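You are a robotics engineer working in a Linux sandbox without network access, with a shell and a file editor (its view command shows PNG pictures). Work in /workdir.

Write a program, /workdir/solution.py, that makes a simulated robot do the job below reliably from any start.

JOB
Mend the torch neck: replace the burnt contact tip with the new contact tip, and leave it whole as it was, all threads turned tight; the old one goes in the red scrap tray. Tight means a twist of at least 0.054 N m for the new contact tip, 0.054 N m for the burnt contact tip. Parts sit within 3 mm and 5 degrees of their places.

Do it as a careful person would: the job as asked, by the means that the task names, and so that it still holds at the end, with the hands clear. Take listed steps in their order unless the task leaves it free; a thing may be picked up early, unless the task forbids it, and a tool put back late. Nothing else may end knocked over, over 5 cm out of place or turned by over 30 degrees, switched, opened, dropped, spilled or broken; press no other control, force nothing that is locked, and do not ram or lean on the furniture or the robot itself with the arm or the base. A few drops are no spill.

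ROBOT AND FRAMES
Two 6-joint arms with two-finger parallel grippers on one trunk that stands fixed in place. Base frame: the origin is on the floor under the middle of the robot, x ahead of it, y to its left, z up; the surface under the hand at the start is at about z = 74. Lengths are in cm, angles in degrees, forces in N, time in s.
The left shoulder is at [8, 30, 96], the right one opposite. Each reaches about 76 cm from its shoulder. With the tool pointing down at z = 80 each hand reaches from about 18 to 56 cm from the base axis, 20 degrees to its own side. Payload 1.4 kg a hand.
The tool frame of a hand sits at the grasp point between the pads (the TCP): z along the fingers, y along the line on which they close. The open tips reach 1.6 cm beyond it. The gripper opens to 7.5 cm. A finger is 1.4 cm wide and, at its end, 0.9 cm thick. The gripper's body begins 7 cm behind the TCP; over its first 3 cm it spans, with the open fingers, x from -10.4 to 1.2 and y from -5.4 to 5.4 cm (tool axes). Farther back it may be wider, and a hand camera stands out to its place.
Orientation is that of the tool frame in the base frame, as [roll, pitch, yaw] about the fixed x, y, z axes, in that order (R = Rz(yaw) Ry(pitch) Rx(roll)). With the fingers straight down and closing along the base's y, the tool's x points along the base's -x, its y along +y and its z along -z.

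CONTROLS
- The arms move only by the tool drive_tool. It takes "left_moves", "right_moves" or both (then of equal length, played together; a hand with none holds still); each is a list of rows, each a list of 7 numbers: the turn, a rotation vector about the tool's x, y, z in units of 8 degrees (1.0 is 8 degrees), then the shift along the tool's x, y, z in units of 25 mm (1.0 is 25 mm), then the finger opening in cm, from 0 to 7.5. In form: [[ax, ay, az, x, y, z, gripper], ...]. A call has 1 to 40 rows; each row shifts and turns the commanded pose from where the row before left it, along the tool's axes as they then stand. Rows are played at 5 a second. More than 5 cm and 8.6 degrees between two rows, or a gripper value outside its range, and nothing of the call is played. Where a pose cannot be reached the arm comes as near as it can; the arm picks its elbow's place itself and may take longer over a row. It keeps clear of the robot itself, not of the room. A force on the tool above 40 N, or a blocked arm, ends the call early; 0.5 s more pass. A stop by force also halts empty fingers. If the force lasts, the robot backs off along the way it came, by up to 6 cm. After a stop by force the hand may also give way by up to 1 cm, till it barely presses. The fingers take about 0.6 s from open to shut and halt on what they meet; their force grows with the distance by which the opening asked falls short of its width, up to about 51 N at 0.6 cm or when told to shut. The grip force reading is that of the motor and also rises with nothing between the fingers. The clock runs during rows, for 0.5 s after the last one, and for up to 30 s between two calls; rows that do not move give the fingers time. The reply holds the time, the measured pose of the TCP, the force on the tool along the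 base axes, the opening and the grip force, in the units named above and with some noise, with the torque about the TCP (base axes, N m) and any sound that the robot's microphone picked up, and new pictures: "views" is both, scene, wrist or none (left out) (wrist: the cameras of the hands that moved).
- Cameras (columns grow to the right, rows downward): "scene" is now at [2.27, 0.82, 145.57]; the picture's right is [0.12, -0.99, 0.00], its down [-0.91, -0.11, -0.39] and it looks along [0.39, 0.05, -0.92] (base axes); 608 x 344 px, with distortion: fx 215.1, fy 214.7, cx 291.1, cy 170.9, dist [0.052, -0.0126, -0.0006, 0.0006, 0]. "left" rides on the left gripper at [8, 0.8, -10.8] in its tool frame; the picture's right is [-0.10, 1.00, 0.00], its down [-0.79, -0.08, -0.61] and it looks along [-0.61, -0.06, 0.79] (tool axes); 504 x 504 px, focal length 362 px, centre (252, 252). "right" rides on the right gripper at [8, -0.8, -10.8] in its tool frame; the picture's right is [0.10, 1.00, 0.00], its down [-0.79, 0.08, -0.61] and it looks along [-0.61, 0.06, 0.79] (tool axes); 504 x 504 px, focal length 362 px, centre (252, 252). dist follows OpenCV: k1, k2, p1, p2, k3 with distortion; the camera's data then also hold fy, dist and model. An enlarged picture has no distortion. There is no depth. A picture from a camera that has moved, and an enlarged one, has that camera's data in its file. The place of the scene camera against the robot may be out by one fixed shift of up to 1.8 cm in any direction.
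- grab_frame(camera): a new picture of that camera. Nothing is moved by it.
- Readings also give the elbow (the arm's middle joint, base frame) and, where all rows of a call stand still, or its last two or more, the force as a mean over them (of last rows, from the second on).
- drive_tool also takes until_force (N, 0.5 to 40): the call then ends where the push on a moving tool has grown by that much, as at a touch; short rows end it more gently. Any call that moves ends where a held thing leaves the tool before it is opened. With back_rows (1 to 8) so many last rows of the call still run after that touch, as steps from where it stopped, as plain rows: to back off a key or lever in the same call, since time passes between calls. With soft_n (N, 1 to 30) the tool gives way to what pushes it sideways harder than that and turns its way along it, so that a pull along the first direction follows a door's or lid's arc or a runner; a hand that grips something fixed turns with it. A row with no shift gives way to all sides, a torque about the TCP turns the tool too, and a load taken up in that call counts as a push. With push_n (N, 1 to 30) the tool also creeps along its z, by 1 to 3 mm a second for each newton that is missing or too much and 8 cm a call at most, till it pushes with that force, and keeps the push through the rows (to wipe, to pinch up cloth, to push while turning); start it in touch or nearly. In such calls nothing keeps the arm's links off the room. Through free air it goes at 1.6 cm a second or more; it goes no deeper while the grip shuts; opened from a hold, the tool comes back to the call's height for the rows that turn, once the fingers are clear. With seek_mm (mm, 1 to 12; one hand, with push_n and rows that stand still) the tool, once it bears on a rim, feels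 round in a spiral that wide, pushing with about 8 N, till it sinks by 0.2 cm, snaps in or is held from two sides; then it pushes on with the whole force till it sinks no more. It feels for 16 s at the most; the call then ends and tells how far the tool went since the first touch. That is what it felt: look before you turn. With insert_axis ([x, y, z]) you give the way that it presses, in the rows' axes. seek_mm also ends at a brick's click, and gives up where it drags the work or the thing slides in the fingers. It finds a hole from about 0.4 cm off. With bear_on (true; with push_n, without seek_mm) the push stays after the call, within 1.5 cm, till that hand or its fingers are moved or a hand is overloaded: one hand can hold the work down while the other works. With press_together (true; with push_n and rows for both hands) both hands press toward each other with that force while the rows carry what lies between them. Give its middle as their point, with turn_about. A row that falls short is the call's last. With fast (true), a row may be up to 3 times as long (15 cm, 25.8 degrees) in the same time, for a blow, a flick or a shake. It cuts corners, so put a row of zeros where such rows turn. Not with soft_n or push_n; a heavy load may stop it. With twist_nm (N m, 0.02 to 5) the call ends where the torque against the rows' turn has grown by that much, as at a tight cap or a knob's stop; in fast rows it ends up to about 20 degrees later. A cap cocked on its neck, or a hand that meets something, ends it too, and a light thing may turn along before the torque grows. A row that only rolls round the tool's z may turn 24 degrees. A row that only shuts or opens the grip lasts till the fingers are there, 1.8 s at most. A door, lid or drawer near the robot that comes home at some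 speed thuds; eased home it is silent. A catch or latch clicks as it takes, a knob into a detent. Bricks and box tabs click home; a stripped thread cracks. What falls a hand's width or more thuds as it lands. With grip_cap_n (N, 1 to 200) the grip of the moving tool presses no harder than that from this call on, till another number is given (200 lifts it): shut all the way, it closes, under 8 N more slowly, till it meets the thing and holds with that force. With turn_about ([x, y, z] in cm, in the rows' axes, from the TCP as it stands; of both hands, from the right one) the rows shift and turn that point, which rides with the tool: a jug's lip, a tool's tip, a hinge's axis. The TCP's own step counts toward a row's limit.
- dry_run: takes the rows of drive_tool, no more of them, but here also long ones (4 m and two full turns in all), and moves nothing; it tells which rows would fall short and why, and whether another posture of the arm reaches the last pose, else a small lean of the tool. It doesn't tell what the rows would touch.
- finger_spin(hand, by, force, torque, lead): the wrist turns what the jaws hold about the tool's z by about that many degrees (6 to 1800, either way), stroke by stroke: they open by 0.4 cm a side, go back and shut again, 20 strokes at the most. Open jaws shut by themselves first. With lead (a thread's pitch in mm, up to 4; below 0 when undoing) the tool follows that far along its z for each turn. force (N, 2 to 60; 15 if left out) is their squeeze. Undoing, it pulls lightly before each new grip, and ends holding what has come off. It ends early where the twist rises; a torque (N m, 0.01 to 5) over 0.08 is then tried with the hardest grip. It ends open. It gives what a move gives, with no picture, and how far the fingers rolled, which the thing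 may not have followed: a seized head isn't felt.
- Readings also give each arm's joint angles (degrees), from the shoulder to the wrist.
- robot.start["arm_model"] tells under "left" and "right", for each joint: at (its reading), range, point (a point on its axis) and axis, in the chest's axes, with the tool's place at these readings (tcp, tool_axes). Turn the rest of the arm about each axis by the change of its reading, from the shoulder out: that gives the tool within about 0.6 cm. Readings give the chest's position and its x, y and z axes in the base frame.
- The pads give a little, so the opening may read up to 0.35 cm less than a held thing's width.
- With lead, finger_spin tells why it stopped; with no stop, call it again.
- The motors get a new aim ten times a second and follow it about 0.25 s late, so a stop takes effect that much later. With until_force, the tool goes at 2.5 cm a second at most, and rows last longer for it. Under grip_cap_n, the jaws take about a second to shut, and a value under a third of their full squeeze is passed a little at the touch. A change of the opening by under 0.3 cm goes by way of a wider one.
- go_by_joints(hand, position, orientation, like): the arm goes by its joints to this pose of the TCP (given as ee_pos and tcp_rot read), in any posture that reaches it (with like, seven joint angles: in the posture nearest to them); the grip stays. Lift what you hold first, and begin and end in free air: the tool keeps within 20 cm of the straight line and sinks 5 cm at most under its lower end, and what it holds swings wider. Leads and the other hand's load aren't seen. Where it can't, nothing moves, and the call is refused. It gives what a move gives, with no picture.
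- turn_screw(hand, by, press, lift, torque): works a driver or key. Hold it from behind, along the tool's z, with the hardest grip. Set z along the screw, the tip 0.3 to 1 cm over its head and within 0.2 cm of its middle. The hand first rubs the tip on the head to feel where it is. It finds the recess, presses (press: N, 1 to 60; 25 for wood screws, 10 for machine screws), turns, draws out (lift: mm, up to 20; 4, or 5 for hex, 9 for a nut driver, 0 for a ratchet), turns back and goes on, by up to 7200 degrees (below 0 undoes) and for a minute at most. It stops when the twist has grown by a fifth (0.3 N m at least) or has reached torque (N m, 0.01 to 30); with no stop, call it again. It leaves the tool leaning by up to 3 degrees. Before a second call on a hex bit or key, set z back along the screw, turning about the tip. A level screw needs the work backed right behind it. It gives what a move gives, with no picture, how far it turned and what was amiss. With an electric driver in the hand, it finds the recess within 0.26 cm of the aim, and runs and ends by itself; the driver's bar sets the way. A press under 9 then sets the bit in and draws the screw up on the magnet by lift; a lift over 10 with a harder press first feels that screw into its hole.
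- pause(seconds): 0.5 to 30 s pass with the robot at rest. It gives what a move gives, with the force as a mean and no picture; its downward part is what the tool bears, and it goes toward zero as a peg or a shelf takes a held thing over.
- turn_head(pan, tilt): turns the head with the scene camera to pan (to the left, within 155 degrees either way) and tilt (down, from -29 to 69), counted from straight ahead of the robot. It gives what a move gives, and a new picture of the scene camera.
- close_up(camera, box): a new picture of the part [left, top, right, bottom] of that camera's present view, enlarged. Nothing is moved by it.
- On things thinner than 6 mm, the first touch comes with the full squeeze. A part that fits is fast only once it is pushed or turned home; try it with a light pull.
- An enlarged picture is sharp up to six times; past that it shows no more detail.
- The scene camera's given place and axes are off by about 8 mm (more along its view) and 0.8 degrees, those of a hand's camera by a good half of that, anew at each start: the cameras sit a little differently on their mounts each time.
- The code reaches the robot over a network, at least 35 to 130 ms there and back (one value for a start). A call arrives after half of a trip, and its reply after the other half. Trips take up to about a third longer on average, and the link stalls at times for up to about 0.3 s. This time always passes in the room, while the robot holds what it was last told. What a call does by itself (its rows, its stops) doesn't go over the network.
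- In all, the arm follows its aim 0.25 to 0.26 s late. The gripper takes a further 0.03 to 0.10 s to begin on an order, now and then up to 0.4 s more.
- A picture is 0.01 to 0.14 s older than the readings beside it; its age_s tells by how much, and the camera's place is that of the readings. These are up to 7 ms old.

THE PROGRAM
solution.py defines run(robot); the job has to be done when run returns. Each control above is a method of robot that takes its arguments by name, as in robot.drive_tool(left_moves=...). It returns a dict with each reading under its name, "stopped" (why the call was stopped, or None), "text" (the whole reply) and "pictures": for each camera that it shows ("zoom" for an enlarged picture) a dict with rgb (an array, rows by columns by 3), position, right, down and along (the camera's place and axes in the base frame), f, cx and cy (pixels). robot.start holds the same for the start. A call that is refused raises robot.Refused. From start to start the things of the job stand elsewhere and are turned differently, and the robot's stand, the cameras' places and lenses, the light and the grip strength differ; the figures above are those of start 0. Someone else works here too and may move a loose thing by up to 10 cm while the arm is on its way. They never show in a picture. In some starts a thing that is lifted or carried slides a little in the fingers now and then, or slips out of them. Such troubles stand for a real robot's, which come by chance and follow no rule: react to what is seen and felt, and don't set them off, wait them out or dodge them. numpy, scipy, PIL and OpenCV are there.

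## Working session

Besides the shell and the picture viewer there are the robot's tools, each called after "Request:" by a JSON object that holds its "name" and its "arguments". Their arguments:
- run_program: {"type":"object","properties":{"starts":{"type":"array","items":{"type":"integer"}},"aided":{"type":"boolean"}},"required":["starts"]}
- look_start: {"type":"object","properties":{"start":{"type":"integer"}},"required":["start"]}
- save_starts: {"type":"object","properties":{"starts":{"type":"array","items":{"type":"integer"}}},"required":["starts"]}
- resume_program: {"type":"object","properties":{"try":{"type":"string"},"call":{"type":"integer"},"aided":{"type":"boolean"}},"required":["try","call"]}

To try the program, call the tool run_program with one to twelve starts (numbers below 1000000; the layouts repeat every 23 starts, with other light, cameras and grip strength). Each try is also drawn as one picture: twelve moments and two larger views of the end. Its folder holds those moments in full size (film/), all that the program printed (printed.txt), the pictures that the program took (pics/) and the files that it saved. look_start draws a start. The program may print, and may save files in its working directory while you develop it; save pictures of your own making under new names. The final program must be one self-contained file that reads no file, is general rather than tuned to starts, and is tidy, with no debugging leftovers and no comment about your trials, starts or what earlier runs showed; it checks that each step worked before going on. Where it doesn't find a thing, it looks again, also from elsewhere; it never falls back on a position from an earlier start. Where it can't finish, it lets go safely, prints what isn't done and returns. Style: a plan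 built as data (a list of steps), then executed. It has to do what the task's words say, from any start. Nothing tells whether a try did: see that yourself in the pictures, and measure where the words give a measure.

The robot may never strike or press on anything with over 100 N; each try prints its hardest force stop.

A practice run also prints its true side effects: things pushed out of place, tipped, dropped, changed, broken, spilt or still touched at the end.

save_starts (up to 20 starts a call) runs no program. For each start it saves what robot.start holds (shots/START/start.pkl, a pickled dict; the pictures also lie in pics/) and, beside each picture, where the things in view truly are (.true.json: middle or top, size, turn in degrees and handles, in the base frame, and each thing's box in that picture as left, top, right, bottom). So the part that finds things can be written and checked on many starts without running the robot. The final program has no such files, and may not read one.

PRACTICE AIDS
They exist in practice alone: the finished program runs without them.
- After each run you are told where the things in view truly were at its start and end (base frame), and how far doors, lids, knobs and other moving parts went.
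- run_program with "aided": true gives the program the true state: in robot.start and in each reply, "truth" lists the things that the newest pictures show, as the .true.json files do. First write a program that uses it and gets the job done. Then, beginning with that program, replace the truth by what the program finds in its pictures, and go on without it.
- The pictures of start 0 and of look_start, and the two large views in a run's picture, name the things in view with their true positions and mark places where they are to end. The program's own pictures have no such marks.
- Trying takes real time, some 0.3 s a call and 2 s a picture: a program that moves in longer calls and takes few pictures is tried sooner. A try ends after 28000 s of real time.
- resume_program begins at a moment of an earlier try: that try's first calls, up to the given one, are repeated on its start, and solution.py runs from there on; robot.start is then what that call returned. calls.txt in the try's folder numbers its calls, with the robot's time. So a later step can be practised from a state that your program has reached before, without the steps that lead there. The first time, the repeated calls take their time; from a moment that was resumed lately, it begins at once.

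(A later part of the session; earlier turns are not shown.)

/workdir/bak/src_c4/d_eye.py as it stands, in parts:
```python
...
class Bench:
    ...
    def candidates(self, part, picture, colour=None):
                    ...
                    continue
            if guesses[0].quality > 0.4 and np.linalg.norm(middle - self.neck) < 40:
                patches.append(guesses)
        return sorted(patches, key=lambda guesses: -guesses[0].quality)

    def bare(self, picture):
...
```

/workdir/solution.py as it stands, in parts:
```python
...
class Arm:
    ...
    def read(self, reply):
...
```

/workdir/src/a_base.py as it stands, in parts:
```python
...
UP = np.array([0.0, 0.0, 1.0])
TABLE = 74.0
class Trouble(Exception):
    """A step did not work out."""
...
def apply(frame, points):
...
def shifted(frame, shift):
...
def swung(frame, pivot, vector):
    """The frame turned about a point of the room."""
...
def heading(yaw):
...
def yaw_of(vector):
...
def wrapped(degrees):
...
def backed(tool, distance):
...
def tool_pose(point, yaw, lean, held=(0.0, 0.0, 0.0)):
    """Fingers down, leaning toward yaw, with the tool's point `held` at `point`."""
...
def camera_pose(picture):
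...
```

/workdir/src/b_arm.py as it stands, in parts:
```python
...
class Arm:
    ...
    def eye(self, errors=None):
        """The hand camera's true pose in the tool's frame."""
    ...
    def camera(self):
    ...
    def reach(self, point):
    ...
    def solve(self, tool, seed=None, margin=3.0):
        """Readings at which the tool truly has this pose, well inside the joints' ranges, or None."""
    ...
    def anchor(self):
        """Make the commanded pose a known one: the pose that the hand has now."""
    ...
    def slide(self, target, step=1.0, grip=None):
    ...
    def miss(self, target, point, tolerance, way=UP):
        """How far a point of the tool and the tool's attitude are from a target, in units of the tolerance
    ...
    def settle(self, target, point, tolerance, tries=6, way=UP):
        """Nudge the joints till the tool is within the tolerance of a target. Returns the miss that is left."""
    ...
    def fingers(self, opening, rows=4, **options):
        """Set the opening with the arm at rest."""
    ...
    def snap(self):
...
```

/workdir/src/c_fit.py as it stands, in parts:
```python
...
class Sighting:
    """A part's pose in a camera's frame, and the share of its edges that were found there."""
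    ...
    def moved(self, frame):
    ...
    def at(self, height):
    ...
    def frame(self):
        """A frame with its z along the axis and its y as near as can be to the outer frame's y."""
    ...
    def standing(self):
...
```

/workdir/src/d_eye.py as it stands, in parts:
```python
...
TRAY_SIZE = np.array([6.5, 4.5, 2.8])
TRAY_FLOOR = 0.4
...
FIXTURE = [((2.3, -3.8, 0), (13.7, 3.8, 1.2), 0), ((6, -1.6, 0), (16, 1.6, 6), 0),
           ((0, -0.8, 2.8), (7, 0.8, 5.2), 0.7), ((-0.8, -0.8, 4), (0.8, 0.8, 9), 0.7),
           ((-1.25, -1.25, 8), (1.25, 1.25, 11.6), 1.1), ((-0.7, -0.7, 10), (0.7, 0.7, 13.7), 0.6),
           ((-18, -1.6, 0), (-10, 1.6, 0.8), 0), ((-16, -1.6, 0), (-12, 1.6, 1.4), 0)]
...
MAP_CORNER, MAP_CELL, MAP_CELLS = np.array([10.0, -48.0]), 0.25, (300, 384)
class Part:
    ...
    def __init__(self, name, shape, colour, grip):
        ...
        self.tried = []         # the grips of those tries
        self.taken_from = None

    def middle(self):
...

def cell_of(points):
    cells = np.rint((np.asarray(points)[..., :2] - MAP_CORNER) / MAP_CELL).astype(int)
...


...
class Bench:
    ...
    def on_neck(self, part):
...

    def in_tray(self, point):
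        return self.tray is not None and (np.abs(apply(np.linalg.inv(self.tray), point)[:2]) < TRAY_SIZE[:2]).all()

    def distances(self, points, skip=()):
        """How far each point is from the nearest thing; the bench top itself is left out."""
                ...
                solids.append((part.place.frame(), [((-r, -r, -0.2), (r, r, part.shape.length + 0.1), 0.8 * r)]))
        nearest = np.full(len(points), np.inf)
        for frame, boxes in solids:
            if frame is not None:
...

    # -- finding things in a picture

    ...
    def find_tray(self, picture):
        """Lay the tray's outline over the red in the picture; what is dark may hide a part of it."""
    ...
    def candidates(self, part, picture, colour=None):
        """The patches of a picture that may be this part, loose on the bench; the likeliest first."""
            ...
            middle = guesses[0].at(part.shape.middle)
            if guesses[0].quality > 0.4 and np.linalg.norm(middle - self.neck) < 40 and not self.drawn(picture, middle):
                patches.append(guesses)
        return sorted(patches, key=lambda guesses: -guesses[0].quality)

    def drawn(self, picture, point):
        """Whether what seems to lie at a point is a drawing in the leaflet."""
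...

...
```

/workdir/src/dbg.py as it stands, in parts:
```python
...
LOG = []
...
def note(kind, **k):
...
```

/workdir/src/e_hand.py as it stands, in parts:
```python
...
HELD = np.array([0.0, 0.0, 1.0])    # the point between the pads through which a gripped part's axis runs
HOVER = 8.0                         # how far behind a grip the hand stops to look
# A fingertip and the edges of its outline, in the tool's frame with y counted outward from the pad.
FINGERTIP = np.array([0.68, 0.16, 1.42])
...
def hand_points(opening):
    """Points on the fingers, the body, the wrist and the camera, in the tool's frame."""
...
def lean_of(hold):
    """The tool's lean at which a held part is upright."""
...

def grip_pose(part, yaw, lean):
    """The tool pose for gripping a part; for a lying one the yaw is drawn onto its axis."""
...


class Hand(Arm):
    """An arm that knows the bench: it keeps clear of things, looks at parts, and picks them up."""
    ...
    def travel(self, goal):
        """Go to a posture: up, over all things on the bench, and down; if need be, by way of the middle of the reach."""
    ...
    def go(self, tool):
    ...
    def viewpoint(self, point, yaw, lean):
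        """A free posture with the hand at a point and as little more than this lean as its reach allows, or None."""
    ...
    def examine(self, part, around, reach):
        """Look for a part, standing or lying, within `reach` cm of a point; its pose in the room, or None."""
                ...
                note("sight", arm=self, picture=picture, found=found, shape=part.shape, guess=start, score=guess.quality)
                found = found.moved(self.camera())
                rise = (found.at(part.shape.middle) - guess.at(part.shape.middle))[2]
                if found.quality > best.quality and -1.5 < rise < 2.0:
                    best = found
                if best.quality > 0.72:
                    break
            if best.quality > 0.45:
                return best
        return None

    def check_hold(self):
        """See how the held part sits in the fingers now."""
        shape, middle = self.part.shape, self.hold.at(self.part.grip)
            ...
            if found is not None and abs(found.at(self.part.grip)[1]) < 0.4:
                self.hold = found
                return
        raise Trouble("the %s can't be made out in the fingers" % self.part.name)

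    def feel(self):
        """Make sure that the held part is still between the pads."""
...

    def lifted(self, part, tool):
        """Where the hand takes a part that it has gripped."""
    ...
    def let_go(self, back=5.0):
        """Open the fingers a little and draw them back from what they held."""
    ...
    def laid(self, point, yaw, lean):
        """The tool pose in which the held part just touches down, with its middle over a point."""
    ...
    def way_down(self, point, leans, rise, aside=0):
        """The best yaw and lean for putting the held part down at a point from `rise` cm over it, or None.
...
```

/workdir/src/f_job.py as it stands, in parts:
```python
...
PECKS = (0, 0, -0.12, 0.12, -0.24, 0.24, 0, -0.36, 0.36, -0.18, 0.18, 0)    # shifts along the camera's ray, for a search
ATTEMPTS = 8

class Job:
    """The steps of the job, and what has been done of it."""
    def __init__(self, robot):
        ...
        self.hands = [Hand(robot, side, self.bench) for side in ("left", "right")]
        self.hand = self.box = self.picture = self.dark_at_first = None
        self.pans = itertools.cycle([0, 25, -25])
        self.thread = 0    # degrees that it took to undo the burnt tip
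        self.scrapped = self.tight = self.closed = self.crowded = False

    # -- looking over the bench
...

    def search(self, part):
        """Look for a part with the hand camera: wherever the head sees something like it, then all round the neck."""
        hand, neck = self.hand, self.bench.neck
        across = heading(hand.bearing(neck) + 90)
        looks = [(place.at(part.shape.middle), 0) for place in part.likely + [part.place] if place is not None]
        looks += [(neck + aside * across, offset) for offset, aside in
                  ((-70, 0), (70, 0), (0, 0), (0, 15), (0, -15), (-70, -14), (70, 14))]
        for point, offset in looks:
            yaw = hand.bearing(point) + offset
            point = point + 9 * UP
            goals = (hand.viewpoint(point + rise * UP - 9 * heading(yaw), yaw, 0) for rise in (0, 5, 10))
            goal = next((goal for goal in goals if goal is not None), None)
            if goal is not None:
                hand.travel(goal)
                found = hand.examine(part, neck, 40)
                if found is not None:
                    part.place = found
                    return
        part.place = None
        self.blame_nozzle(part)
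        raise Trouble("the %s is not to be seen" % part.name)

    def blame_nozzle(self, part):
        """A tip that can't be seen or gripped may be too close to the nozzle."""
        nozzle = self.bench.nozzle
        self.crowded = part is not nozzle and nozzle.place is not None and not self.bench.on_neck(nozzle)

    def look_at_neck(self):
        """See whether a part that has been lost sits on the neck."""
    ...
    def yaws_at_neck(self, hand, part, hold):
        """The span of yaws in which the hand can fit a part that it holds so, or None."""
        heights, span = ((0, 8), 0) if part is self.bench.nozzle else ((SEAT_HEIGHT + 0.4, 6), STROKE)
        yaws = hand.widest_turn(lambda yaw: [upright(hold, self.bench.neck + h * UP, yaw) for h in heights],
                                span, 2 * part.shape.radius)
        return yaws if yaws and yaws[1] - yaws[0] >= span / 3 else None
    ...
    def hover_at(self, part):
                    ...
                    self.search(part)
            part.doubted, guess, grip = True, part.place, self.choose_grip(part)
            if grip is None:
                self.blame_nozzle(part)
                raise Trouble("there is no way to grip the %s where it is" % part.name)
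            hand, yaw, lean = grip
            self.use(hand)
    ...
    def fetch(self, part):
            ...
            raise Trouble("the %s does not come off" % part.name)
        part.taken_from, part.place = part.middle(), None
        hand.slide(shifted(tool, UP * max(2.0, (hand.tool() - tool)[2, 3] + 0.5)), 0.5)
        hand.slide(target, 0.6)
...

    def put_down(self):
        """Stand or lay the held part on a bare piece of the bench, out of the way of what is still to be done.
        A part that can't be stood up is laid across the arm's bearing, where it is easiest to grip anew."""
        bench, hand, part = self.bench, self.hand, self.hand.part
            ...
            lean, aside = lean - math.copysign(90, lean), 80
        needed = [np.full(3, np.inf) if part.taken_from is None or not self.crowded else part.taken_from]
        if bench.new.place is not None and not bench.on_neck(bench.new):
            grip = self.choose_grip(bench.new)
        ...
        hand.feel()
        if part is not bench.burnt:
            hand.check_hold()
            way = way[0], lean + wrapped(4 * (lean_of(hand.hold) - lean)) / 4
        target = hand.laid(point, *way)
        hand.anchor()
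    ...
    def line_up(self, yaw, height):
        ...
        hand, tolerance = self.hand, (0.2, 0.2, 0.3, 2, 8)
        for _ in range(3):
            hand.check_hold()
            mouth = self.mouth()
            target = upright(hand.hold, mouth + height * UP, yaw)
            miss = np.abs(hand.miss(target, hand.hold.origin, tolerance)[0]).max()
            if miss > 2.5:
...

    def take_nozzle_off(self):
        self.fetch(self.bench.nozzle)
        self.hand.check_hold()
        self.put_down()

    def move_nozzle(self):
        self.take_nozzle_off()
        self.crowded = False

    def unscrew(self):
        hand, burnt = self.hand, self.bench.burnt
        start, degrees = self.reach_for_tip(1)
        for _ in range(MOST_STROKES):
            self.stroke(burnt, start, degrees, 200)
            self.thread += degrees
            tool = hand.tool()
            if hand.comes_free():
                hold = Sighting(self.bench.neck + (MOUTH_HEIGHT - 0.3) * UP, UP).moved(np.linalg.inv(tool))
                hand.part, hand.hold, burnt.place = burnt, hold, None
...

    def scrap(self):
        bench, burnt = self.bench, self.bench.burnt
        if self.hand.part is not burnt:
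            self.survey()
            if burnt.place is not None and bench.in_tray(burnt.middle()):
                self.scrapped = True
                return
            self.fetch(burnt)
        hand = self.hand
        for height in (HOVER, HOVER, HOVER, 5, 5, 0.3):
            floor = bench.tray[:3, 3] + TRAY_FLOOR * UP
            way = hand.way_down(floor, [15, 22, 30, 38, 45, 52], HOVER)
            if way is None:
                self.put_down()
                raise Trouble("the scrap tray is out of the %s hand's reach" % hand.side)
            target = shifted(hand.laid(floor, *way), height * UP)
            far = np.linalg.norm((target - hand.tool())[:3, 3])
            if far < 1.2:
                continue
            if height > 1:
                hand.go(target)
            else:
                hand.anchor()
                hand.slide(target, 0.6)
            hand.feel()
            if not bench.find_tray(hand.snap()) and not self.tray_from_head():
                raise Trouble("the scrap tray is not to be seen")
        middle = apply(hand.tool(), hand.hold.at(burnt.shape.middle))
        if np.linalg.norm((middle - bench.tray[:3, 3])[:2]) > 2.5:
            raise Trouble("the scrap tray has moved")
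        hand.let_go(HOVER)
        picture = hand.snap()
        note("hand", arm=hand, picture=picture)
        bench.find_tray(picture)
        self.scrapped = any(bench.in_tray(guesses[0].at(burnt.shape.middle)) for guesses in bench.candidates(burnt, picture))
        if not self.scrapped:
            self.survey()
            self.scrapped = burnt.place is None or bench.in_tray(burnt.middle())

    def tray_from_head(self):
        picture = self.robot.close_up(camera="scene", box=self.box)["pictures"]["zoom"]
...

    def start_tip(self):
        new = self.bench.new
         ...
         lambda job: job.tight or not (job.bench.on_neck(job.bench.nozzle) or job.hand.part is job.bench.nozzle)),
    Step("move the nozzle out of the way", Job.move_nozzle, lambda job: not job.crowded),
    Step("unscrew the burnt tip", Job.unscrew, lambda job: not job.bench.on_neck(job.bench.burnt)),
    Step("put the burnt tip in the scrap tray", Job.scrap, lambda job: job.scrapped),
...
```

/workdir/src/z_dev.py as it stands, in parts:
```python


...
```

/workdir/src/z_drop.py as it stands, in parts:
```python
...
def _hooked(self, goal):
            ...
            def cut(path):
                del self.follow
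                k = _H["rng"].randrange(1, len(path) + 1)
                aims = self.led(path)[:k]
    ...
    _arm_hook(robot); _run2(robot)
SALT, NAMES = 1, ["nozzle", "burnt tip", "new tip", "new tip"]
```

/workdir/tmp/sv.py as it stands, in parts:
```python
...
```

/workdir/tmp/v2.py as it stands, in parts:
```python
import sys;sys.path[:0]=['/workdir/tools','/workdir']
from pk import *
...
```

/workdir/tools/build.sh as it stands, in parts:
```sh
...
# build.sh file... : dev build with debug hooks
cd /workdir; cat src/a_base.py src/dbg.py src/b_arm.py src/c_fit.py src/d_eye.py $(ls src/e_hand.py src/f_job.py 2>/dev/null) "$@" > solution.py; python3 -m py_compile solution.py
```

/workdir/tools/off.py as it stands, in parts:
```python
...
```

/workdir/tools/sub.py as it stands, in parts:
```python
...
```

```bash
cd /workdir; cat > tmp/e1.py <<'E'
import sys;sys.path.insert(0,'/workdir/tools')
from sub import *
# --- bench: reject patches on the fixture
sub('d_eye.py','''            if guesses[0].quality > 0.4 and np.linalg.norm(middle - self.neck) < 40 and not self.drawn(picture, middle):
                patches.append(guesses)
''','''            if guesses[0].quality > 0.4 and np.linalg.norm(middle - self.neck) < 40:
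                if not self.drawn(picture, middle) and not self.screened(picture, middle):
                    patches.append(guesses)
''')
sub('d_eye.py','''    def drawn(self, picture, point):''','''    def screened(self, picture, point):
        """Whether what seems to lie at a point is a piece of the fixture in front of it."""
        line = np.linspace(point, picture["camera"][:3, 3], 150)
        return box_distances(line[line[:, 2] > TABLE + 1.6], self.fixture, FIXTURE).min() < -0.45

    def drawn(self, picture, point):''')
between('d_eye.py','''        nearest = np.full(len(points), np.inf)
''','''    # -- finding things in a picture''','''        return np.min([box_distances(points, frame, boxes) for frame, boxes in solids if frame is not None], axis=0)

''')
sub('d_eye.py','''def cell_of(points):''','''def box_distances(points, frame, boxes):
    """How far each point is from the nearest of some boxes; less than 0 inside one."""
    local, nearest = (points - frame[:3, 3]) @ frame[:3, :3], np.inf
    for low, high, rounding in boxes:
        out = np.maximum(low - local, local - high) + rounding
        nearest = np.minimum(nearest, np.sqrt((np.maximum(out, 0) ** 2).sum(1)) + np.minimum(out.max(1), 0) - rounding)
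    return nearest


def cell_of(points):''')
sub('d_eye.py','''        self.taken_from = None
''','')
# --- hand
between('e_hand.py','def grip_pose(part, yaw, lean):','class Hand(Arm):','''def pinch_pose(part, height, yaw, lean):
    """The tool pose with the pads at a height along a part, or as near it as the bench lets the fingertips come."""
    lowest = 0.6 * math.cos(math.radians(lean)) + 0.7 * abs(math.sin(math.radians(lean)))
    rise = 0 if part.place.standing() else max(0, lowest + 0.08 - part.shape.radius)
    return tool_pose(part.place.at(height) + rise * UP, yaw, lean, HELD)


def skew(part, yaw):
    """By how many degrees a lying part's axis is off a yaw."""
    return 0 if part.place.standing() else wrapped(2 * (yaw_of(part.place.axis) - yaw)) / 2


def grip_pose(part, yaw, lean):
    """The tool pose for gripping a part; for a lying one the yaw is drawn onto its axis."""
    return pinch_pose(part, part.grip, yaw + skew(part, yaw), lean)


''')
sub('e_hand.py','''                found = found.moved(self.camera())
                rise = (found.at(part.shape.middle) - guess.at(part.shape.middle))[2]
                if found.quality > best.quality and -1.5 < rise < 2.0:
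                    best = found
                if best.quality > 0.72:
''','''                found = found.moved(self.camera())
                middle = found.at(part.shape.middle)
                rise, along = (middle - guess.at(part.shape.middle))[2], middle - self.camera()[:3, 3]
                if not -0.9 < rise < 1.7:    # a part that merges with its shadow seems nearer than it is
                    middle = middle - along * rise / along[2]
                    found = Sighting(middle - part.shape.middle * guess.axis, guess.axis, min(found.quality, CLEAR_VIEW))
                if found.quality > best.quality and abs(rise) < 3.5:
                    best = found
                if best.quality > 0.72:
''')
sub('e_hand.py','''# A fingertip and the edges''','''CLEAR_VIEW = 0.62                   # a sighting of more than this quality is a sure one
# A fingertip and the edges''')
sub('e_hand.py','''        """See how the held part sits in the fingers now."""''','''        """See how the held part sits in the fingers now; whether it could be made out."""''')
sub('e_hand.py','''                self.hold = found
                return
        raise Trouble("the %s can't be made out in the fingers" % self.part.name)
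''','''                self.hold = found
                return True
        return False
''')
sub('e_hand.py','''    def lifted(self, part, tool):''','''    def pinches(self, part):
        """The ways (cost, tool pose, opening) in which the hand could get any hold on a part, coming straight down.
        The fingers may close on a lying part at an angle, which turns it."""
        shape, bearing = part.shape, self.bearing(part.middle())
        shares = [0.5] if part.place.standing() else [0.5, 0.25, 0.7]
        for share, offset, lean in itertools.product(shares, range(-120, 121, 10), (-28, -15, 0, 15, 28, 40)):
            off = math.radians(abs(skew(part, bearing + offset)))
            if off < math.radians(52):
                tool = pinch_pose(part, share * shape.length, bearing + offset, lean)
                opening = min(7.5, (2 * shape.radius + 1.8 * math.sin(off)) / math.cos(off) + 1.5)
                room = min(self.room(t, opening) for t in (tool, shifted(tool, 2 * UP)))
                if room > 0.45:
                    yield 2 * off ** 2 + 2 * abs(share - 0.5) + 8 * max(0, 1.1 - room) ** 2, tool, opening

    def can_slide(self, part, tool, opening, shift):
        """Whether the hand can come down to a pose, slide a part by a shift, and draw back."""
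        tools = [shifted(tool, share * shift) for share in (1, 0.75, 0.5, 0.25)] + [backed(shifted(tool, shift), 5)]
        return (all(self.room(t, opening, [part]) > 0.45 for t in tools)
                and all(self.solve(t) is not None for t in tools[::2]))

    def lifted(self, part, tool):''')
# --- job
sub('f_job.py','ATTEMPTS = 8','ATTEMPTS = 10')
sub('f_job.py','''        self.hand = self.box = self.picture = self.dark_at_first = None
''','''        self.hand = self.box = self.picture = self.dark_at_first = None
        self.cramped = None    # a part that can't be seen or gripped where it is
''')
sub('f_job.py','''        self.thread = 0    # degrees that it took to undo the burnt tip
        self.scrapped = self.tight = self.closed = self.crowded = False
''','''        self.thread = 0        # degrees that it took to undo the burnt tip
        self.scrapped = self.tight = self.closed = False
''')
between('f_job.py','    def search(self, part):','    def look_at_neck(self):','''    def search(self, part):
        """Look for a part with the hand camera: wherever the head sees something like it, then all round the neck."""
        hand, neck = self.hand, self.bench.neck
        across = heading(hand.bearing(neck) + 90)
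        points = [place.at(part.shape.middle) for place in dict.fromkeys(part.likely + [part.place]) if place is not None]
        looks = [(point, 0) for point in points] + list(itertools.product(points[:1], (-75, 75)))
        looks += [(neck + aside * across, offset) for offset, aside in
                  ((-70, 0), (70, 0), (0, 0), (0, 15), (0, -15), (-70, -14), (70, 14))]
        best = None
        for point, offset in looks:
            yaw = hand.bearing(point) + offset
            goals = (hand.viewpoint(point + rise * UP - 9 * heading(yaw), yaw, 0) for rise in (9, 14, 19))
            goal = next((goal for goal in goals if goal is not None), None)
            if goal is None:
                continue
            hand.travel(goal)
            found = hand.examine(part, neck, 40)
            if found is not None and (best is None or found.quality > best.quality):
                best = found
                if best.quality > CLEAR_VIEW:
                    break
        part.place = best
        if best is None:
            self.cramped = part
            raise Trouble("the %s is not to be seen" % part.name)

''')
sub('f_job.py','''        """The span of yaws in which the hand can fit a part that it holds so, or None."""
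''','''        """The span of yaws in which the hand can fit a part that it holds so, or None."""
        if lean_of(hold) < -30:    # the part would hide the holder from the camera
            return None
''')
sub('f_job.py','''            part.doubted, guess, grip = True, part.place, self.choose_grip(part)
            if grip is None:
                self.blame_nozzle(part)
                raise Trouble("there is no way to grip the %s where it is" % part.name)
''','''            if part is bench.burnt and bench.in_tray(part.middle()):
                raise Trouble("the burnt tip is in the scrap tray already")
            part.doubted, guess, grip = True, part.place, self.choose_grip(part)
            if not bench.on_neck(part) and (grip is None or len(part.tried) > 2):
                self.cramped = part
            if grip is None or self.cramped is part:
                raise Trouble("there is no way to grip the %s where it is" % part.name)
''')
sub('f_job.py','''        part.taken_from, part.place = part.middle(), None
''','''        part.place = None
''')
sub('f_job.py','''    def put_down(self):
        """Stand or lay the held part on a bare piece of the bench, out of the way of what is still to be done.
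''','''    def drag(self, part):
        """Get any hold on a part and slide it into the open; whether there was a way to."""
        bench = self.bench
        self.survey()
        self.search(part)
        middle, bare = part.middle(), bench.bare(self.picture)

        def gaps(shift):
            return bench.distances(np.linspace(middle, middle + shift, 11), [part])

        def cost(shift):
            point = middle + shift
            free = min(bare[tuple(cell_of(point))] + 2, gaps(shift)[-1] + 1, 0.7 * np.linalg.norm((point - bench.neck)[:2]), 7)
            return 0.1 * np.linalg.norm(shift) + 0.2 * max(abs(self.hand.reach(point) - 37) - 7, 0) - free
        shifts = [far * heading(yaw) for far in (4, 7, 10, 13) for yaw in range(0, 360, 20)]
        shifts = [shift for shift in shifts if (np.diff(np.minimum(gaps(shift), part.shape.length / 2 + 1)) > -0.1).all()]
        shifts.sort(key=cost)
        pinches = [(price + (hand is not self.hand), hand, tool, opening)
                   for hand in self.hands for price, tool, opening in hand.pinches(part)]
        ways = ((hand, tool, opening, shift) for _, hand, tool, opening in sorted(pinches, key=lambda pinch: pinch[0])
                if all(hand.solve(shifted(tool, rise * UP)) is not None for rise in (0, 5))
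                for shift in shifts[:15] if hand.can_slide(part, tool, opening, shift))
        way = next(ways, None)
        if way is None:
            return False
        hand, tool, opening, shift = way
        note("drag", name=part.name, hand=hand.side, middle=middle, shift=shift, opening=round(opening, 1), z=tool[:3, 2], y=tool[:3, 1], axis=part.place.axis)
        self.use(hand)
        hand.fingers(opening, grip_cap_n=15)
        hand.go(shifted(tool, 5 * UP))
        hand.anchor()
        hand.slide(shifted(tool, 0.5 * UP), 0.5)
        hand.settle(tool, HELD, (0.25, 0.2, 0.12, 2.5, 4), 4)
        hand.fingers(0, 8)
        part.doubted, part.tried = True, []
        if hand.opening < 0.5:
            raise Trouble("the fingers did not close on the %s" % part.name)
        hand.slide(shifted(tool, shift + 0.15 * UP), 0.4)
        part.place = part.place.moved(shifted(np.eye(4), shift))
        hand.let_go()
        return True

    def put_down(self, avoid=()):
        """Stand or lay the held part on a bare piece of the bench, out of the way of what is still to be done.
''')
sub('f_job.py','''        needed = [np.full(3, np.inf) if part.taken_from is None or not self.crowded else part.taken_from]
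''','''        needed = [np.full(3, np.inf), *avoid]
''')
sub('f_job.py','''        if part is not bench.burnt:
            hand.check_hold()
            way =''','''        if part is not bench.burnt and hand.check_hold():
            way =''')
sub('f_job.py','''        for _ in range(3):
            hand.check_hold()
            mouth = self.mouth()
''','''        for _ in range(3):
            if not hand.check_hold():
                raise Trouble("the %s can't be made out in the fingers" % hand.part.name)
            mouth = self.mouth()
''')
sub('f_job.py','''        hand.check_hold()
        yaws = self.yaws_at_neck(hand, part, hand.hold)
''','''        yaws = self.yaws_at_neck(hand, part, hand.hold) if hand.check_hold() else None
''')
between('f_job.py','    def take_nozzle_off(self):','    def unscrew(self):','''    def take_nozzle_off(self):
        self.fetch(self.bench.nozzle)
        self.hand.check_hold()
        self.put_down()

    def make_room(self):
        """Drag the cramped part into the open; failing that, move the nozzle, which may hide or block it."""
        part, nozzle, self.cramped = self.cramped, self.bench.nozzle, None
        if part.place is not None and self.drag(part):
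            return
        if part is not nozzle and nozzle.place is not None and not self.bench.on_neck(nozzle):
            before = nozzle.middle()
            if part.place is None or np.linalg.norm(part.middle() - before) < 12:
                self.fetch(nozzle)
                self.hand.check_hold()
                self.put_down([before] + ([] if part.place is None else [part.middle()]))

''')
between('f_job.py','    def scrap(self):','    def start_tip(self):','''    def scrap(self):
        bench, burnt = self.bench, self.bench.burnt
        if self.hand.part is not burnt:
            self.scrapped = burnt.place is not None and bench.in_tray(burnt.middle())
            if self.scrapped:
                return
            self.fetch(burnt)
        hand = self.hand
        for _ in range(2):
            tray, target = bench.tray, self.way_into_tray()
            if np.abs(hand.miss(shifted(target, HOVER * UP), HELD, (1.2, 1.2, 1.2, 5, 10))[0]).max() > 1:
                hand.go(shifted(target, HOVER * UP))
                self.look_at_tray()
        hand.anchor()
        for height in (4, 0):
            if np.linalg.norm((bench.tray - tray)[:3, 3]) > 1.5:
                raise Trouble("the scrap tray has moved")
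            hand.slide(shifted(target, height * UP), 0.6)
            self.look_at_tray()
        if not bench.in_tray(apply(hand.tool(), hand.hold.at(burnt.shape.middle)), margin=1.5):
            raise Trouble("the scrap tray has moved")
        hand.let_go(HOVER)
        picture = hand.snap()
        note("hand", arm=hand, picture=picture)
        bench.find_tray(picture)
        self.scrapped = any(bench.in_tray(guesses[0].at(burnt.shape.middle)) for guesses in bench.candidates(burnt, picture))
        if not self.scrapped:
            self.survey()
            self.scrapped = burnt.place is None or bench.in_tray(burnt.middle())

    def way_into_tray(self):
        """The tool pose in which the held part is let go, as near the middle of the tray's floor as can be."""
        hand = self.hand
        for height, along in itertools.product((0.3, 1.5), (0, -2.5, 2.5)):
            point = apply(self.bench.tray, [along, 0, TRAY_FLOOR + height])
            way = hand.way_down(point, [15, -8, 0, 8, 22, 30, 38, 45, 52], HOVER)
            if way is not None:
                note("tray_way", along=along, height=height, yaw=round(way[0] - hand.bearing(point)), lean=way[1])
                return hand.laid(point, *way)
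        self.put_down()
        raise Trouble("the scrap tray is out of the %s hand's reach" % hand.side)

    def look_at_tray(self):
        self.hand.feel()
        if not self.bench.find_tray(self.hand.snap()):
            picture = self.robot.close_up(camera="scene", box=self.box)["pictures"]["zoom"]
            if not self.bench.find_tray(dict(picture, camera=camera_pose(picture), cast=self.picture["cast"])):
                raise Trouble("the scrap tray is not to be seen")

''')
sub('d_eye.py','''    def in_tray(self, point):
        return self.tray is not None and (np.abs(apply(np.linalg.inv(self.tray), point)[:2]) < TRAY_SIZE[:2]).all()''','''    def in_tray(self, point, margin=0.0):
        return (np.abs(apply(np.linalg.inv(self.tray), point)[:2]) < TRAY_SIZE[:2] - margin).all()''')
sub('f_job.py','''    Step("move the nozzle out of the way", Job.move_nozzle, lambda job: not job.crowded),
''','''    Step("make room to grip a cramped part", Job.make_room, lambda job: job.cramped is None),
''')
E
python3 tmp/e1.py && bash tools/build.sh src/z_dev.py && grep -n "taken_from\|crowded\|blame\|tray_from_head" src/*.py
```

```text
(no output)
```

```bash
cd /workdir; cat > tmp/e2.py <<'E'
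import sys;sys.path.insert(0,'/workdir/tools')
from sub import *
sub('f_job.py','''    def drag(self, part):
        """Get any hold on a part and slide it into the open; whether there was a way to."""
        bench = self.bench
        self.survey()
        self.search(part)
        middle, bare = part.middle(), bench.bare(self.picture)
''','''    def choose_drag(self, part):
        """The hand, tool pose, opening and shift with which a part is best slid into the open, or None."""
        bench = self.bench
        middle, bare = part.middle(), bench.bare(self.picture)
''')
sub('f_job.py','''        way = next(ways, None)
        if way is None:
''','''        return next(ways, None)

    def drag(self, part):
        """Get any hold on a part and slide it into the open; whether there was a way to."""
        self.search(part)
        way = self.choose_drag(part)
        if way is None:
''')
sub('f_job.py','middle=middle, shift','middle=part.middle(), shift')
sub('f_job.py','''        part.doubted, part.tried = True, []
        if hand.opening''','''        if hand.opening''')
sub('f_job.py','''        part, nozzle, self.cramped = self.cramped, self.bench.nozzle, None
''','''        part, nozzle = self.cramped, self.bench.nozzle
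        self.cramped, part.tried = None, []
''')
E
python3 tmp/e2.py && bash tools/build.sh src/z_dev.py; cat > tmp/cov2.py <<'E'
import sys;sys.path[:0]=['/workdir/tmp','/workdir/tools','/workdir']
from g1 import *
import multiprocessing as mp
def one(a):
    n,k=a;rng=np.random.default_rng(1000*n+k);J,B=mkjob(n);B.new.place=None
    B.bare=lambda p:np.full(MAP_CELLS,9.0)
    part=B.nozzle if k%2 else B.burnt
    if part is B.nozzle: B.new.place=Sighting(B.neck+2.4*UP,UP)
    while True:
        c=B.neck*[1,1,0]+heading(rng.uniform(0,360))*8*math.sqrt(rng.uniform())+UP*(74+part.shape.radius)
        ax=heading(rng.uniform(0,360));P=Sighting(c-ax*part.shape.middle,ax)
        if B.distances(np.array([P.at(h) for h in np.linspace(0,part.shape.length,8)])).min()>part.shape.radius*.9:break
    part.place=P;t0=time.time();loc=apply(np.linalg.inv(B.fixture),part.middle())[:2],wrapped(yaw_of(P.axis)-yaw_of(B.fixture[:3,0]))
    a=J.choose_grip(part) is not None
    w=None if a else J.choose_drag(part)
    c=a;sk=None
    if w:
        h,tool,op,sh=w;sk=skew(part,yaw_of(tool[:3,1])+90)
        ax=heading(yaw_of(ax)-sk);part.place=Sighting(part.middle()+sh-ax*part.shape.middle,ax)
        c=J.choose_grip(part) is not None
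    return n,k%2,a,a or w is not None,c,time.time()-t0,*loc,sk
if __name__=='__main__':
    R=mp.Pool().map(one,[(n,k) for n in range(23) for k in range(12)])
    for p in (0,1):print(p,np.array([r[2:6] for r in R if r[1]==p]).mean(0))
    print(max(r[5] for r in R),np.percentile([abs(r[8]) for r in R if r[8] is not None],[25,50,75,90]))
    print([(r[0],r[1],r[6].round(1).tolist(),round(r[7])) for r in R if not r[3]][:60])
    print([(r[0],r[1],r[6].round(1).tolist(),round(r[7])) for r in R if r[3] and not r[4]][:60])
E
time python3 tmp/cov2.py
```

```text
0 [0.36 0.84 0.78 3.22]
1 [0.45 0.83 0.82 3.25]
9.149251699447632 [14.94 22.97 32.49 44.38]
[(0, 0, [3.4, -5.2], 172), (0, 1, [-1.2, 2.1], 66), (0, 1, [-3.1, -2.9], 127), (1, 0, [0.0, -2.9], -40), (1, 1, [3.8, -6.7], 13), (1, 0, [-0.9, -7.3], 179), (3, 0, [0.4, -1.2], -50), (3, 1, [0.2, -3.9], -92), (3, 0, [0.9, -4.3], 149), (3, 1, [-2.1, -1.6], 147), (3, 0, [-0.5, -1.9], -155), (4, 0, [-2.0, -0.5], 157), (4, 1, [-0.5, -3.6], -84), (4, 1, [-4.2, -1.4], 95), (4, 0, [-2.2, -6.5], -130), (4, 1, [-0.2, -3.5], -42), (4, 1, [-1.8, -1.4], -139), (4, 0, [-2.4, 1.0], 134), (5, 0, [0.4, -3.3], 91), (5, 0, [2.8, -4.8], -34), (5, 1, [-0.7, 1.8], -81), (6, 0, [-0.1, 3.1], 135), (7, 1, [1.1, 5.1], 49), (8, 1, [-2.3, 0.0], 95), (10, 1, [-0.6, -1.7], 94), (11, 1, [-1.6, 2.5], -119), (12, 0, [4.4, 6.1], -175), (12, 1, [-5.1, 0.4], 165), (13, 1, [-2.5, 0.1], -95), (14, 0, [-2.7, 0.5], 5), (15, 1, [-6.2, -1.1], -97), (15, 1, [0.4, 0.2], 88), (15, 0, [1.6, -6.4], -95), (15, 1, [-3.7, 0.3], -114), (16, 0, [0.1, 2.9], 94), (18, 0, [0.7, -4.1], -64), (18, 0, [4.6, 6.1], 19), (20, 1, [-1.8, 2.6], 47), (20, 1, [-3.4, -1.5], -95), (20, 1, [-2.9, -1.9], -120), (21, 0, [0.9, -0.0], 71), (21, 0, [-1.1, 1.2], 171), (22, 1, [-2.0, 1.7], -147), (22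, 0, [0.6, 3.7], -103), (22, 1, [-2.5, 1.2], 22), (22, 0, [-5.5, -1.4], 15)]
[(2, 0, [-2.9, 5.8], -80), (2, 0, [-4.1, -5.2], -145), (5, 0, [2.8, -7.0], 104), (12, 0, [-0.9, -2.0], -178), (14, 0, [-0.2, -4.5], -96), (15, 0, [0.8, 3.9], -100), (16, 0, [-3.1, 6.9], -47), (17, 1, [-4.3, 6.3], 105), (20, 0, [-1.3, 7.5], -81), (20, 0, [-2.2, 0.9], -119)]
real	7m46.589s
user	14m48.823s
sys	0m0.821s
```

```bash
cd /workdir; cat > tmp/cov3.py <<'E'
import sys;sys.path[:0]=['/workdir/tmp','/workdir/tools','/workdir']
from g1 import *
import multiprocessing as mp
def mk(a):
    n,k=a;rng=np.random.default_rng(1000*n+k);J,B=mkjob(n);B.new.place=None
    B.bare=lambda p:np.full(MAP_CELLS,9.0)
    part=B.nozzle if k%2 else B.burnt
    if part is B.nozzle: B.new.place=Sighting(B.neck+2.4*UP,UP)
    while True:
        c=B.neck*[1,1,0]+heading(rng.uniform(0,360))*8*math.sqrt(rng.uniform())+UP*(74+part.shape.radius)
        ax=heading(rng.uniform(0,360));P=Sighting(c-ax*part.shape.middle,ax)
        if B.distances(np.array([P.at(h) for h in np.linspace(0,part.shape.length,8)])).min()>part.shape.radius*.9:break
    part.place=P
    return J,B,part,(apply(np.linalg.inv(B.fixture),part.middle())[:2].round(1).tolist(),round(wrapped(yaw_of(P.axis)-yaw_of(B.fixture[:3,0]))))
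FAIL=[(0, 0, [3.4, -5.2], 172), (0, 1, [-1.2, 2.1], 66), (0, 1, [-3.1, -2.9], 127), (1, 0, [0.0, -2.9], -40), (1, 1, [3.8, -6.7], 13), (1, 0, [-0.9, -7.3], 179), (3, 0, [0.4, -1.2], -50), (3, 1, [0.2, -3.9], -92), (3, 0, [0.9, -4.3], 149), (3, 1, [-2.1, -1.6], 147), (3, 0, [-0.5, -1.9], -155), (4, 0, [-2.0, -0.5], 157), (4, 1, [-0.5, -3.6], -84), (4, 1, [-4.2, -1.4], 95), (4, 0, [-2.2, -6.5], -130), (4, 1, [-0.2, -3.5], -42), (4, 1, [-1.8, -1.4], -139), (4, 0, [-2.4, 1.0], 134), (5, 0, [0.4, -3.3], 91), (5, 0, [2.8, -4.8], -34), (5, 1, [-0.7, 1.8], -81), (6, 0, [-0.1, 3.1], 135), (7, 1, [1.1, 5.1], 49), (8, 1, [-2.3, 0.0], 95), (10, 1, [-0.6, -1.7], 94), (11, 1, [-1.6, 2.5], -119), (12, 0, [4.4, 6.1], -175), (12, 1, [-5.1, 0.4], 165), (13, 1, [-2.5, 0.1], -95), (14, 0, [-2.7, 0.5], 5), (15, 1, [-6.2, -1.1], -97), (15, 1, [0.4, 0.2], 88), (15, 0, [1.6, -6.4], -95), (15, 1, [-3.7, 0.3], -114), (16, 0, [0.1, 2.9], 94), (18, 0, [0.7, -4.1], -64), (18, 0, [4.6, 6.1], 19), (20, 1, [-1.8, 2.6], 47), (20, 1, [-3.4, -1.5], -95), (20, 1, [-2.9, -1.9], -120), (21, 0, [0.9, -0.0], 71), (21, 0, [-1.1, 1.2], 171), (22, 1, [-2.0, 1.7], -147), (22, 0, [0.6, 3.7], -103), (22, 1, [-2.5, 1.2], 22), (22, 0, [-5.5, -1.4], 15)]
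def variant(asides,rolls,shares0,maxskew=52):
    def pinches(self, part):
        shape, bearing = part.shape, self.bearing(part.middle())
        for share, offset, lean, aside, roll in itertools.product(shares0, range(-120, 121, 10), (-28, -15, 0, 15, 28, 40),asides,rolls):
            off = math.radians(abs(skew(part, bearing + offset)))
            if off < math.radians(maxskew):
                tool = pinch_pose(part, share * shape.length, bearing + offset, lean)
                opening = min(7.5, (2 * shape.radius + 1.8 * math.sin(off)) / math.cos(off) + 1.5)
                if aside:
                    tool=shifted(tool,tool[:3,1]*aside*(7.5-opening)/2);opening=7.5
                if roll:
                    tool=swung(tool,apply(tool,HELD),heading(bearing+offset)*math.radians(roll))
                    tool=shifted(tool,UP*max(0,74.05-apply(tool,hand_points(round(opening,1))[:8])[:,2].min()))
                    if apply(tool,HELD)[2]>74+shape.radius+.6:continue
                if self.room(tool, opening)>.45:
                    room = min(self.room(t, opening) for t in (tool, shifted(tool, 2 * UP)))
                    if room > 0.45:
                        yield 2 * off ** 2 + 2 * abs(share - 0.5) + 8 * max(0, 1.1 - room) ** 2, tool, opening
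    return pinches
def one(a):
    J,B,part,loc=mk(a)
    if (a[0],a[1]%2,*loc) not in FAIL: return None
    out=[]
    for v in (variant((0,),(0,),(.12,.88)),variant((1,-1),(0,),(.5,.2,.8)),variant((0,),(12,-12),(.5,.2,.8))):
        Hand.pinches=v;out.append(J.choose_drag(part) is not None)
    n=sum(1 for h in J.hands for p in variant((1,-1),(0,),(.5,))(h,part))
    return a,loc,out,n
if __name__=='__main__':
    R=[r for r in mp.Pool().map(one,[(n,k) for n in range(23) for k in range(12)],1) if r]
    o=np.array([r[2] for r in R]);print(len(R),o.mean(0),o[:,:2].any(1).mean(),o.any(1).mean())
    print([r for r in R if not any(r[2][:2])])
E
time python3 tmp/cov3.py
```

```text
46 [0.28 0.2  0.39] 0.32608695652173914 0.4782608695652174
[((0, 2), ([3.4, -5.2], 172), [False, False, False], 0), ((1, 4), ([0.0, -2.9], -40), [False, False, False], 0), ((1, 5), ([3.8, -6.7], 13), [False, False, False], 0), ((1, 10), ([-0.9, -7.3], 179), [False, False, False], 0), ((3, 0), ([0.4, -1.2], -50), [False, False, False], 0), ((3, 6), ([0.9, -4.3], 149), [False, False, False], 0), ((3, 7), ([-2.1, -1.6], 147), [False, False, False], 0), ((4, 0), ([-2.0, -0.5], 157), [False, False, False], 0), ((4, 3), ([-0.5, -3.6], -84), [False, False, True], 0), ((4, 6), ([-2.2, -6.5], -130), [False, False, True], 0), ((4, 7), ([-0.2, -3.5], -42), [False, False, False], 0), ((4, 9), ([-1.8, -1.4], -139), [False, False, False], 0), ((4, 10), ([-2.4, 1.0], 134), [False, False, False], 0), ((5, 0), ([0.4, -3.3], 91), [False, False, False], 0), ((5, 4), ([2.8, -4.8], -34), [False, False, False], 0), ((8, 9), ([-2.3, 0.0], 95), [False, False, True], 0), ((10, 7), ([-0.6, -1.7], 94), [False, False, False], 0), ((12, 4), ([4.4, 6.1], -175), [False, False, False], 0), ((13, 7), ([-2.5, 0.1], -95), [False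, False, True], 0), ((15, 1), ([-6.2, -1.1], -97), [False, False, True], 14), ((15, 3), ([0.4, 0.2], 88), [False, False, False], 0), ((15, 4), ([1.6, -6.4], -95), [False, False, True], 0), ((16, 2), ([0.1, 2.9], 94), [False, False, False], 0), ((18, 0), ([0.7, -4.1], -64), [False, False, False], 0), ((20, 7), ([-3.4, -1.5], -95), [False, False, True], 0), ((21, 2), ([0.9, -0.0], 71), [False, False, False], 0), ((21, 8), ([-1.1, 1.2], 171), [False, False, False], 0), ((22, 3), ([-2.0, 1.7], -147), [False, False, False], 0), ((22, 6), ([0.6, 3.7], -103), [False, False, False], 0), ((22, 9), ([-2.5, 1.2], 22), [False, False, False], 0), ((22, 10), ([-5.5, -1.4], 15), [False, False, False], 0)]
real	3m7.910s
user	6m6.206s
sys	0m0.712s
```

```bash
cd /workdir; cat > tmp/e3.py <<'E'
import sys;sys.path.insert(0,'/workdir/tools')
from sub import *
between('e_hand.py','def pinch_pose(part, height, yaw, lean):','class Hand(Arm):','''def skew(part, yaw):
    """By how many degrees a lying part's axis is off a yaw."""
    return 0 if part.place.standing() else wrapped(2 * (yaw_of(part.place.axis) - yaw)) / 2


def grip_pose(part, yaw, lean):
    """The tool pose for gripping a part; for a lying one the yaw is drawn onto its axis."""
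    lowest = 0.6 * math.cos(math.radians(lean)) + 0.7 * abs(math.sin(math.radians(lean)))
    rise = 0 if part.place.standing() else max(0, lowest + 0.08 - part.shape.radius)
    return tool_pose(part.place.at(part.grip) + rise * UP, yaw + skew(part, yaw), lean, HELD)


''')
between('e_hand.py','''        shape, bearing = part.shape, self.bearing(part.middle())
        shares =''','    def can_slide(','''        shape, place, bearing = part.shape, part.place, self.bearing(part.middle())
        floor = place.origin[2] if place.standing() else part.middle()[2] - shape.radius
        shares = [0.5] if place.standing() else [0.5, 0.3, 0.7, 0.13, 0.85]
        for share, yaw in itertools.product(shares, bearing + np.arange(-120, 121, 10)):
            point, off = place.at(share * shape.length), math.radians(abs(skew(part, yaw)))
            if off > math.radians(52):
                continue
            opening = min(7.5, (2 * shape.radius + 1.8 * math.sin(off)) / math.cos(off) + 1.5)
            for lean, roll in itertools.product((-28, -15, 0, 15, 28, 40), (0, -12, 12)):
                tool = swung(tool_pose(point, yaw, lean, HELD), point, heading(yaw) * math.radians(roll))
                rise = max(0, floor + 0.15 - apply(tool, hand_points(round(opening, 1))[:8])[:, 2].min())
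                tool = shifted(tool, rise * UP)
                room = self.room(tool, opening) if rise < 0.55 else 0
                if room > 0.45 and self.room(shifted(tool, 2 * UP), opening) > 0.45:
                    cost = 2 * off ** 2 + 3 * abs(share - 0.5) + abs(roll) / 20 + rise
                    yield cost + 8 * max(0, 1.1 - room) ** 2, tool, opening

''')
E
python3 tmp/e3.py && bash tools/build.sh src/z_dev.py; cat > tmp/t13.py <<'E'
import sys;sys.path[:0]=['/workdir/tmp','/workdir/tools','/workdir']
from g1 import *
rng=np.random.default_rng(0)
for n in range(23):
    J,B=mkjob(n);h=J.hand;tray=B.tray;out=[];B.new.place=None
    J.put_down=lambda:None
    for k in range(8):
        B.tray=shifted(tray,np.r_[rng.normal(0,1.2,2),0])
        h.part=B.burnt;h.opening=1.1
        h.hold=Sighting(HELD+1.5*np.array([.26,0,.966]),-np.array([.26,0,.966])) if k<5 else Sighting(HELD+np.array([2.35,0,0.2]),np.array([-1.,0,0]))
        try: J.way_into_tray();e=LOG[-1];out.append(f"{e['along']:g}/{e['height']:g}/{e['yaw']}/{e['lean']}")
        except Trouble: out.append('NONE')
    print(n,h.side[0],'%.0f'%h.reach(tray[:3,3]),*out)
E
cd tmp; time python3 t13.py
```

```text
0 r 50 0/0.3/0/15 0/0.3/0/15 0/0.3/0/15 0/0.3/0/15 0/0.3/0/15 0/0.3/0/15 0/0.3/0/15 0/0.3/0/15
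1 r 54 0/0.3/0/22 0/0.3/0/22 0/0.3/0/22 0/0.3/0/22 0/0.3/0/22 0/0.3/0/15 0/0.3/0/22 0/0.3/0/15
2 l 29 0/0.3/0/15 0/0.3/0/15 0/0.3/0/15 0/0.3/0/15 0/0.3/0/8 0/0.3/0/15 0/0.3/0/15 0/0.3/0/15
3 l 40 0/0.3/0/45 0/0.3/0/22 0/0.3/-30/15 0/0.3/0/22 0/0.3/0/38 0/0.3/0/15 0/0.3/0/15 0/0.3/0/45
4 l 59 0/0.3/0/30 0/0.3/15/30 0/0.3/0/38 0/0.3/0/30 0/0.3/0/38 0/0.3/0/38 0/0.3/0/30 0/0.3/15/30
5 r 54 0/0.3/0/22 0/0.3/0/15 0/0.3/0/22 0/0.3/0/22 0/0.3/0/22 0/0.3/0/22 0/0.3/0/15 0/0.3/0/22
6 r 46 0/0.3/0/15 0/0.3/0/15 0/0.3/0/15 0/0.3/0/15 0/0.3/0/15 0/0.3/0/15 0/0.3/0/15 0/0.3/0/15
7 r 52 0/0.3/0/15 0/0.3/0/15 0/0.3/0/15 0/0.3/0/15 0/0.3/0/15 0/0.3/0/15 0/0.3/0/15 0/0.3/0/15
8 l 25 0/0.3/-15/8 0/0.3/-30/15 0/0.3/-15/8 0/0.3/-15/8 0/0.3/0/8 0/0.3/-45/15 0/0.3/-30/15 0/0.3/-30/15
9 r 54 0/0.3/0/22 0/0.3/0/15 0/0.3/0/22 0/0.3/0/22 0/0.3/0/15 0/0.3/0/15 0/0.3/0/22 0/0.3/0/15
10 r 58 0/0.3/0/30 0/0.3/0/30 0/0.3/0/30 0/0.3/0/30 0/0.3/0/38 0/0.3/0/30 0/0.3/0/30 0/0.3/0/30
11 l 19 0/1.5/-30/-8 0/1.5/30/-8 0/0.3/-75/15 0/0.3/-45/8 0/0.3/90/-8 -2.5/1.5/-60/0 0/0.3/-75/15 NONE
12 r 30 0/0.3/0/15 0/0.3/0/8 0/0.3/0/8 0/0.3/0/8 0/0.3/0/8 0/0.3/15/15 0/0.3/0/15 0/0.3/15/15
13 r 47 0/0.3/0/15 0/0.3/0/15 0/0.3/0/15 0/0.3/0/15 0/0.3/0/15 0/0.3/0/15 0/0.3/0/15 0/0.3/0/15
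14 l 35 0/0.3/0/22 0/0.3/-45/15 0/0.3/-15/15 0/0.3/-15/15 0/0.3/-15/30 0/0.3/-15/15 0/0.3/0/15 0/0.3/-15/15
15 r 46 0/0.3/0/15 0/0.3/0/15 0/0.3/0/15 0/0.3/0/15 0/0.3/0/15 0/0.3/0/15 0/0.3/0/15 0/0.3/0/15
16 r 53 0/0.3/0/15 0/0.3/0/22 0/0.3/0/15 0/0.3/0/15 0/0.3/0/22 0/0.3/0/15 0/0.3/0/15 0/0.3/0/22
17 l 24 0/0.3/-30/8 0/0.3/-30/8 0/0.3/-15/8 0/0.3/-45/15 0/0.3/-15/8 0/0.3/-45/15 0/0.3/-60/15 0/0.3/-45/15
18 l 30 0/0.3/0/15 0/0.3/0/15 0/0.3/0/15 0/0.3/0/15 0/0.3/0/15 0/0.3/0/15 0/0.3/0/15 0/0.3/0/15
19 l 24 0/0.3/-15/8 0/0.3/0/0 0/0.3/0/0 0/0.3/0/0 0/0.3/0/8 0/0.3/0/8 0/0.3/-45/15 0/0.3/-45/15
20 r 46 0/0.3/0/15 0/0.3/0/15 0/0.3/0/15 0/0.3/0/15 0/0.3/0/15 0/0.3/0/15 0/0.3/0/15 0/0.3/0/15
21 r 58 0/0.3/0/30 0/0.3/0/30 0/0.3/0/30 0/0.3/0/30 0/0.3/0/30 0/0.3/0/30 0/0.3/0/30 0/0.3/0/30
22 r 49 0/0.3/0/15 0/0.3/0/15 0/0.3/0/15 0/0.3/0/15 0/0.3/0/8 0/0.3/0/15 0/0.3/0/15 0/0.3/0/15
real	0m35.080s
user	0m34.883s
sys	0m0.296s
```

```bash
cd /workdir; cat > tmp/e4.py <<'E'
import sys;sys.path.insert(0,'/workdir/tools')
from sub import *
sub('f_job.py','''        for height, along in itertools.product((0.3, 1.5), (0, -2.5, 2.5)):
            point = apply(self.bench.tray, [along, 0, TRAY_FLOOR + height])
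''','''        for across, height, along in itertools.product((0, -1.3, 1.3), (0.3, 1.5), (0, -2.5, 2.5)):
            point = apply(self.bench.tray, [along, across, TRAY_FLOOR + height])
''')
sub('z_drop.py','''k = _H["rng"].randrange(1, len(path) + 1)''','''near = [i + 1 for i, q in enumerate(path) if np.linalg.norm((self.tool(q)[:3, 3] - self.bench.neck)[:2]) < 4.5]
                k = _H["rng"].choice(near) if near else _H["rng"].randrange(1, len(path) + 1)''')
sub('z_drop.py','''["nozzle", "burnt tip", "new tip", "new tip"]''','''["nozzle", "burnt tip", "new tip"]''')
E
python3 tmp/e4.py; bash tools/build.sh src/z_dev.py src/z_drop.py; cat > tmp/smoke.py <<'E'
import sys;sys.path[:0]=['/workdir/tmp','/workdir/tools','/workdir']
import ast,builtins
src=open('/workdir/solution.py').read();t=ast.parse(src)
import solution
# crude undefined-name and attribute check
defined=set(dir(builtins))|set(vars(solution))
for n in ast.walk(t):
    if isinstance(n,ast.Name) and isinstance(n.ctx,ast.Store): defined.add(n.id)
    if isinstance(n,ast.arg): defined.add(n.arg)
    if isinstance(n,ast.FunctionDef): defined.add(n.name)
    if isinstance(n,ast.ExceptHandler): defined.add(n.name)
print('undefined',{n.id for n in ast.walk(t) if isinstance(n,ast.Name) and n.id not in defined})
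attrs={n.name for n in ast.walk(t) if isinstance(n,ast.FunctionDef)}|{n.attr for n in ast.walk(t) if isinstance(n,ast.Attribute) and isinstance(n.ctx,ast.Store)}
print('attrs',{n.attr for n in ast.walk(t) if isinstance(n,ast.Attribute) and n.attr not in attrs and (isinstance(n.value,ast.Name) and n.value.id in('self','hand','bench','part','job','burnt','new','nozzle','Job') or isinstance(n.value,ast.Attribute) and n.value.attr in('hand','bench','part'))})
used={n.id for n in ast.walk(t) if isinstance(n,ast.Name) and isinstance(n.ctx,ast.Load)}|{n.attr for n in ast.walk(t) if isinstance(n,ast.Attribute) and isinstance(n.ctx,ast.Load)}
print('unused',[n.name for n in ast.walk(t) if isinstance(n,(ast.FunctionDef,ast.ClassDef)) and n.name not in used and not n.name.startswith('__')],[x.id for n in t.body if isinstance(n,ast.Assign) for y in n.targets for x in ast.walk(y) if isinstance(x,ast.Name) and x.id not in used])
from off import *
solution.Job(fake(0));print('ok')
E
cd tmp; python3 smoke.py
```

```text
undefined set()
attrs {'tolist', 'astype', 'T'}
unused ['state', 'truth'] ['MOUTH']
ok
```

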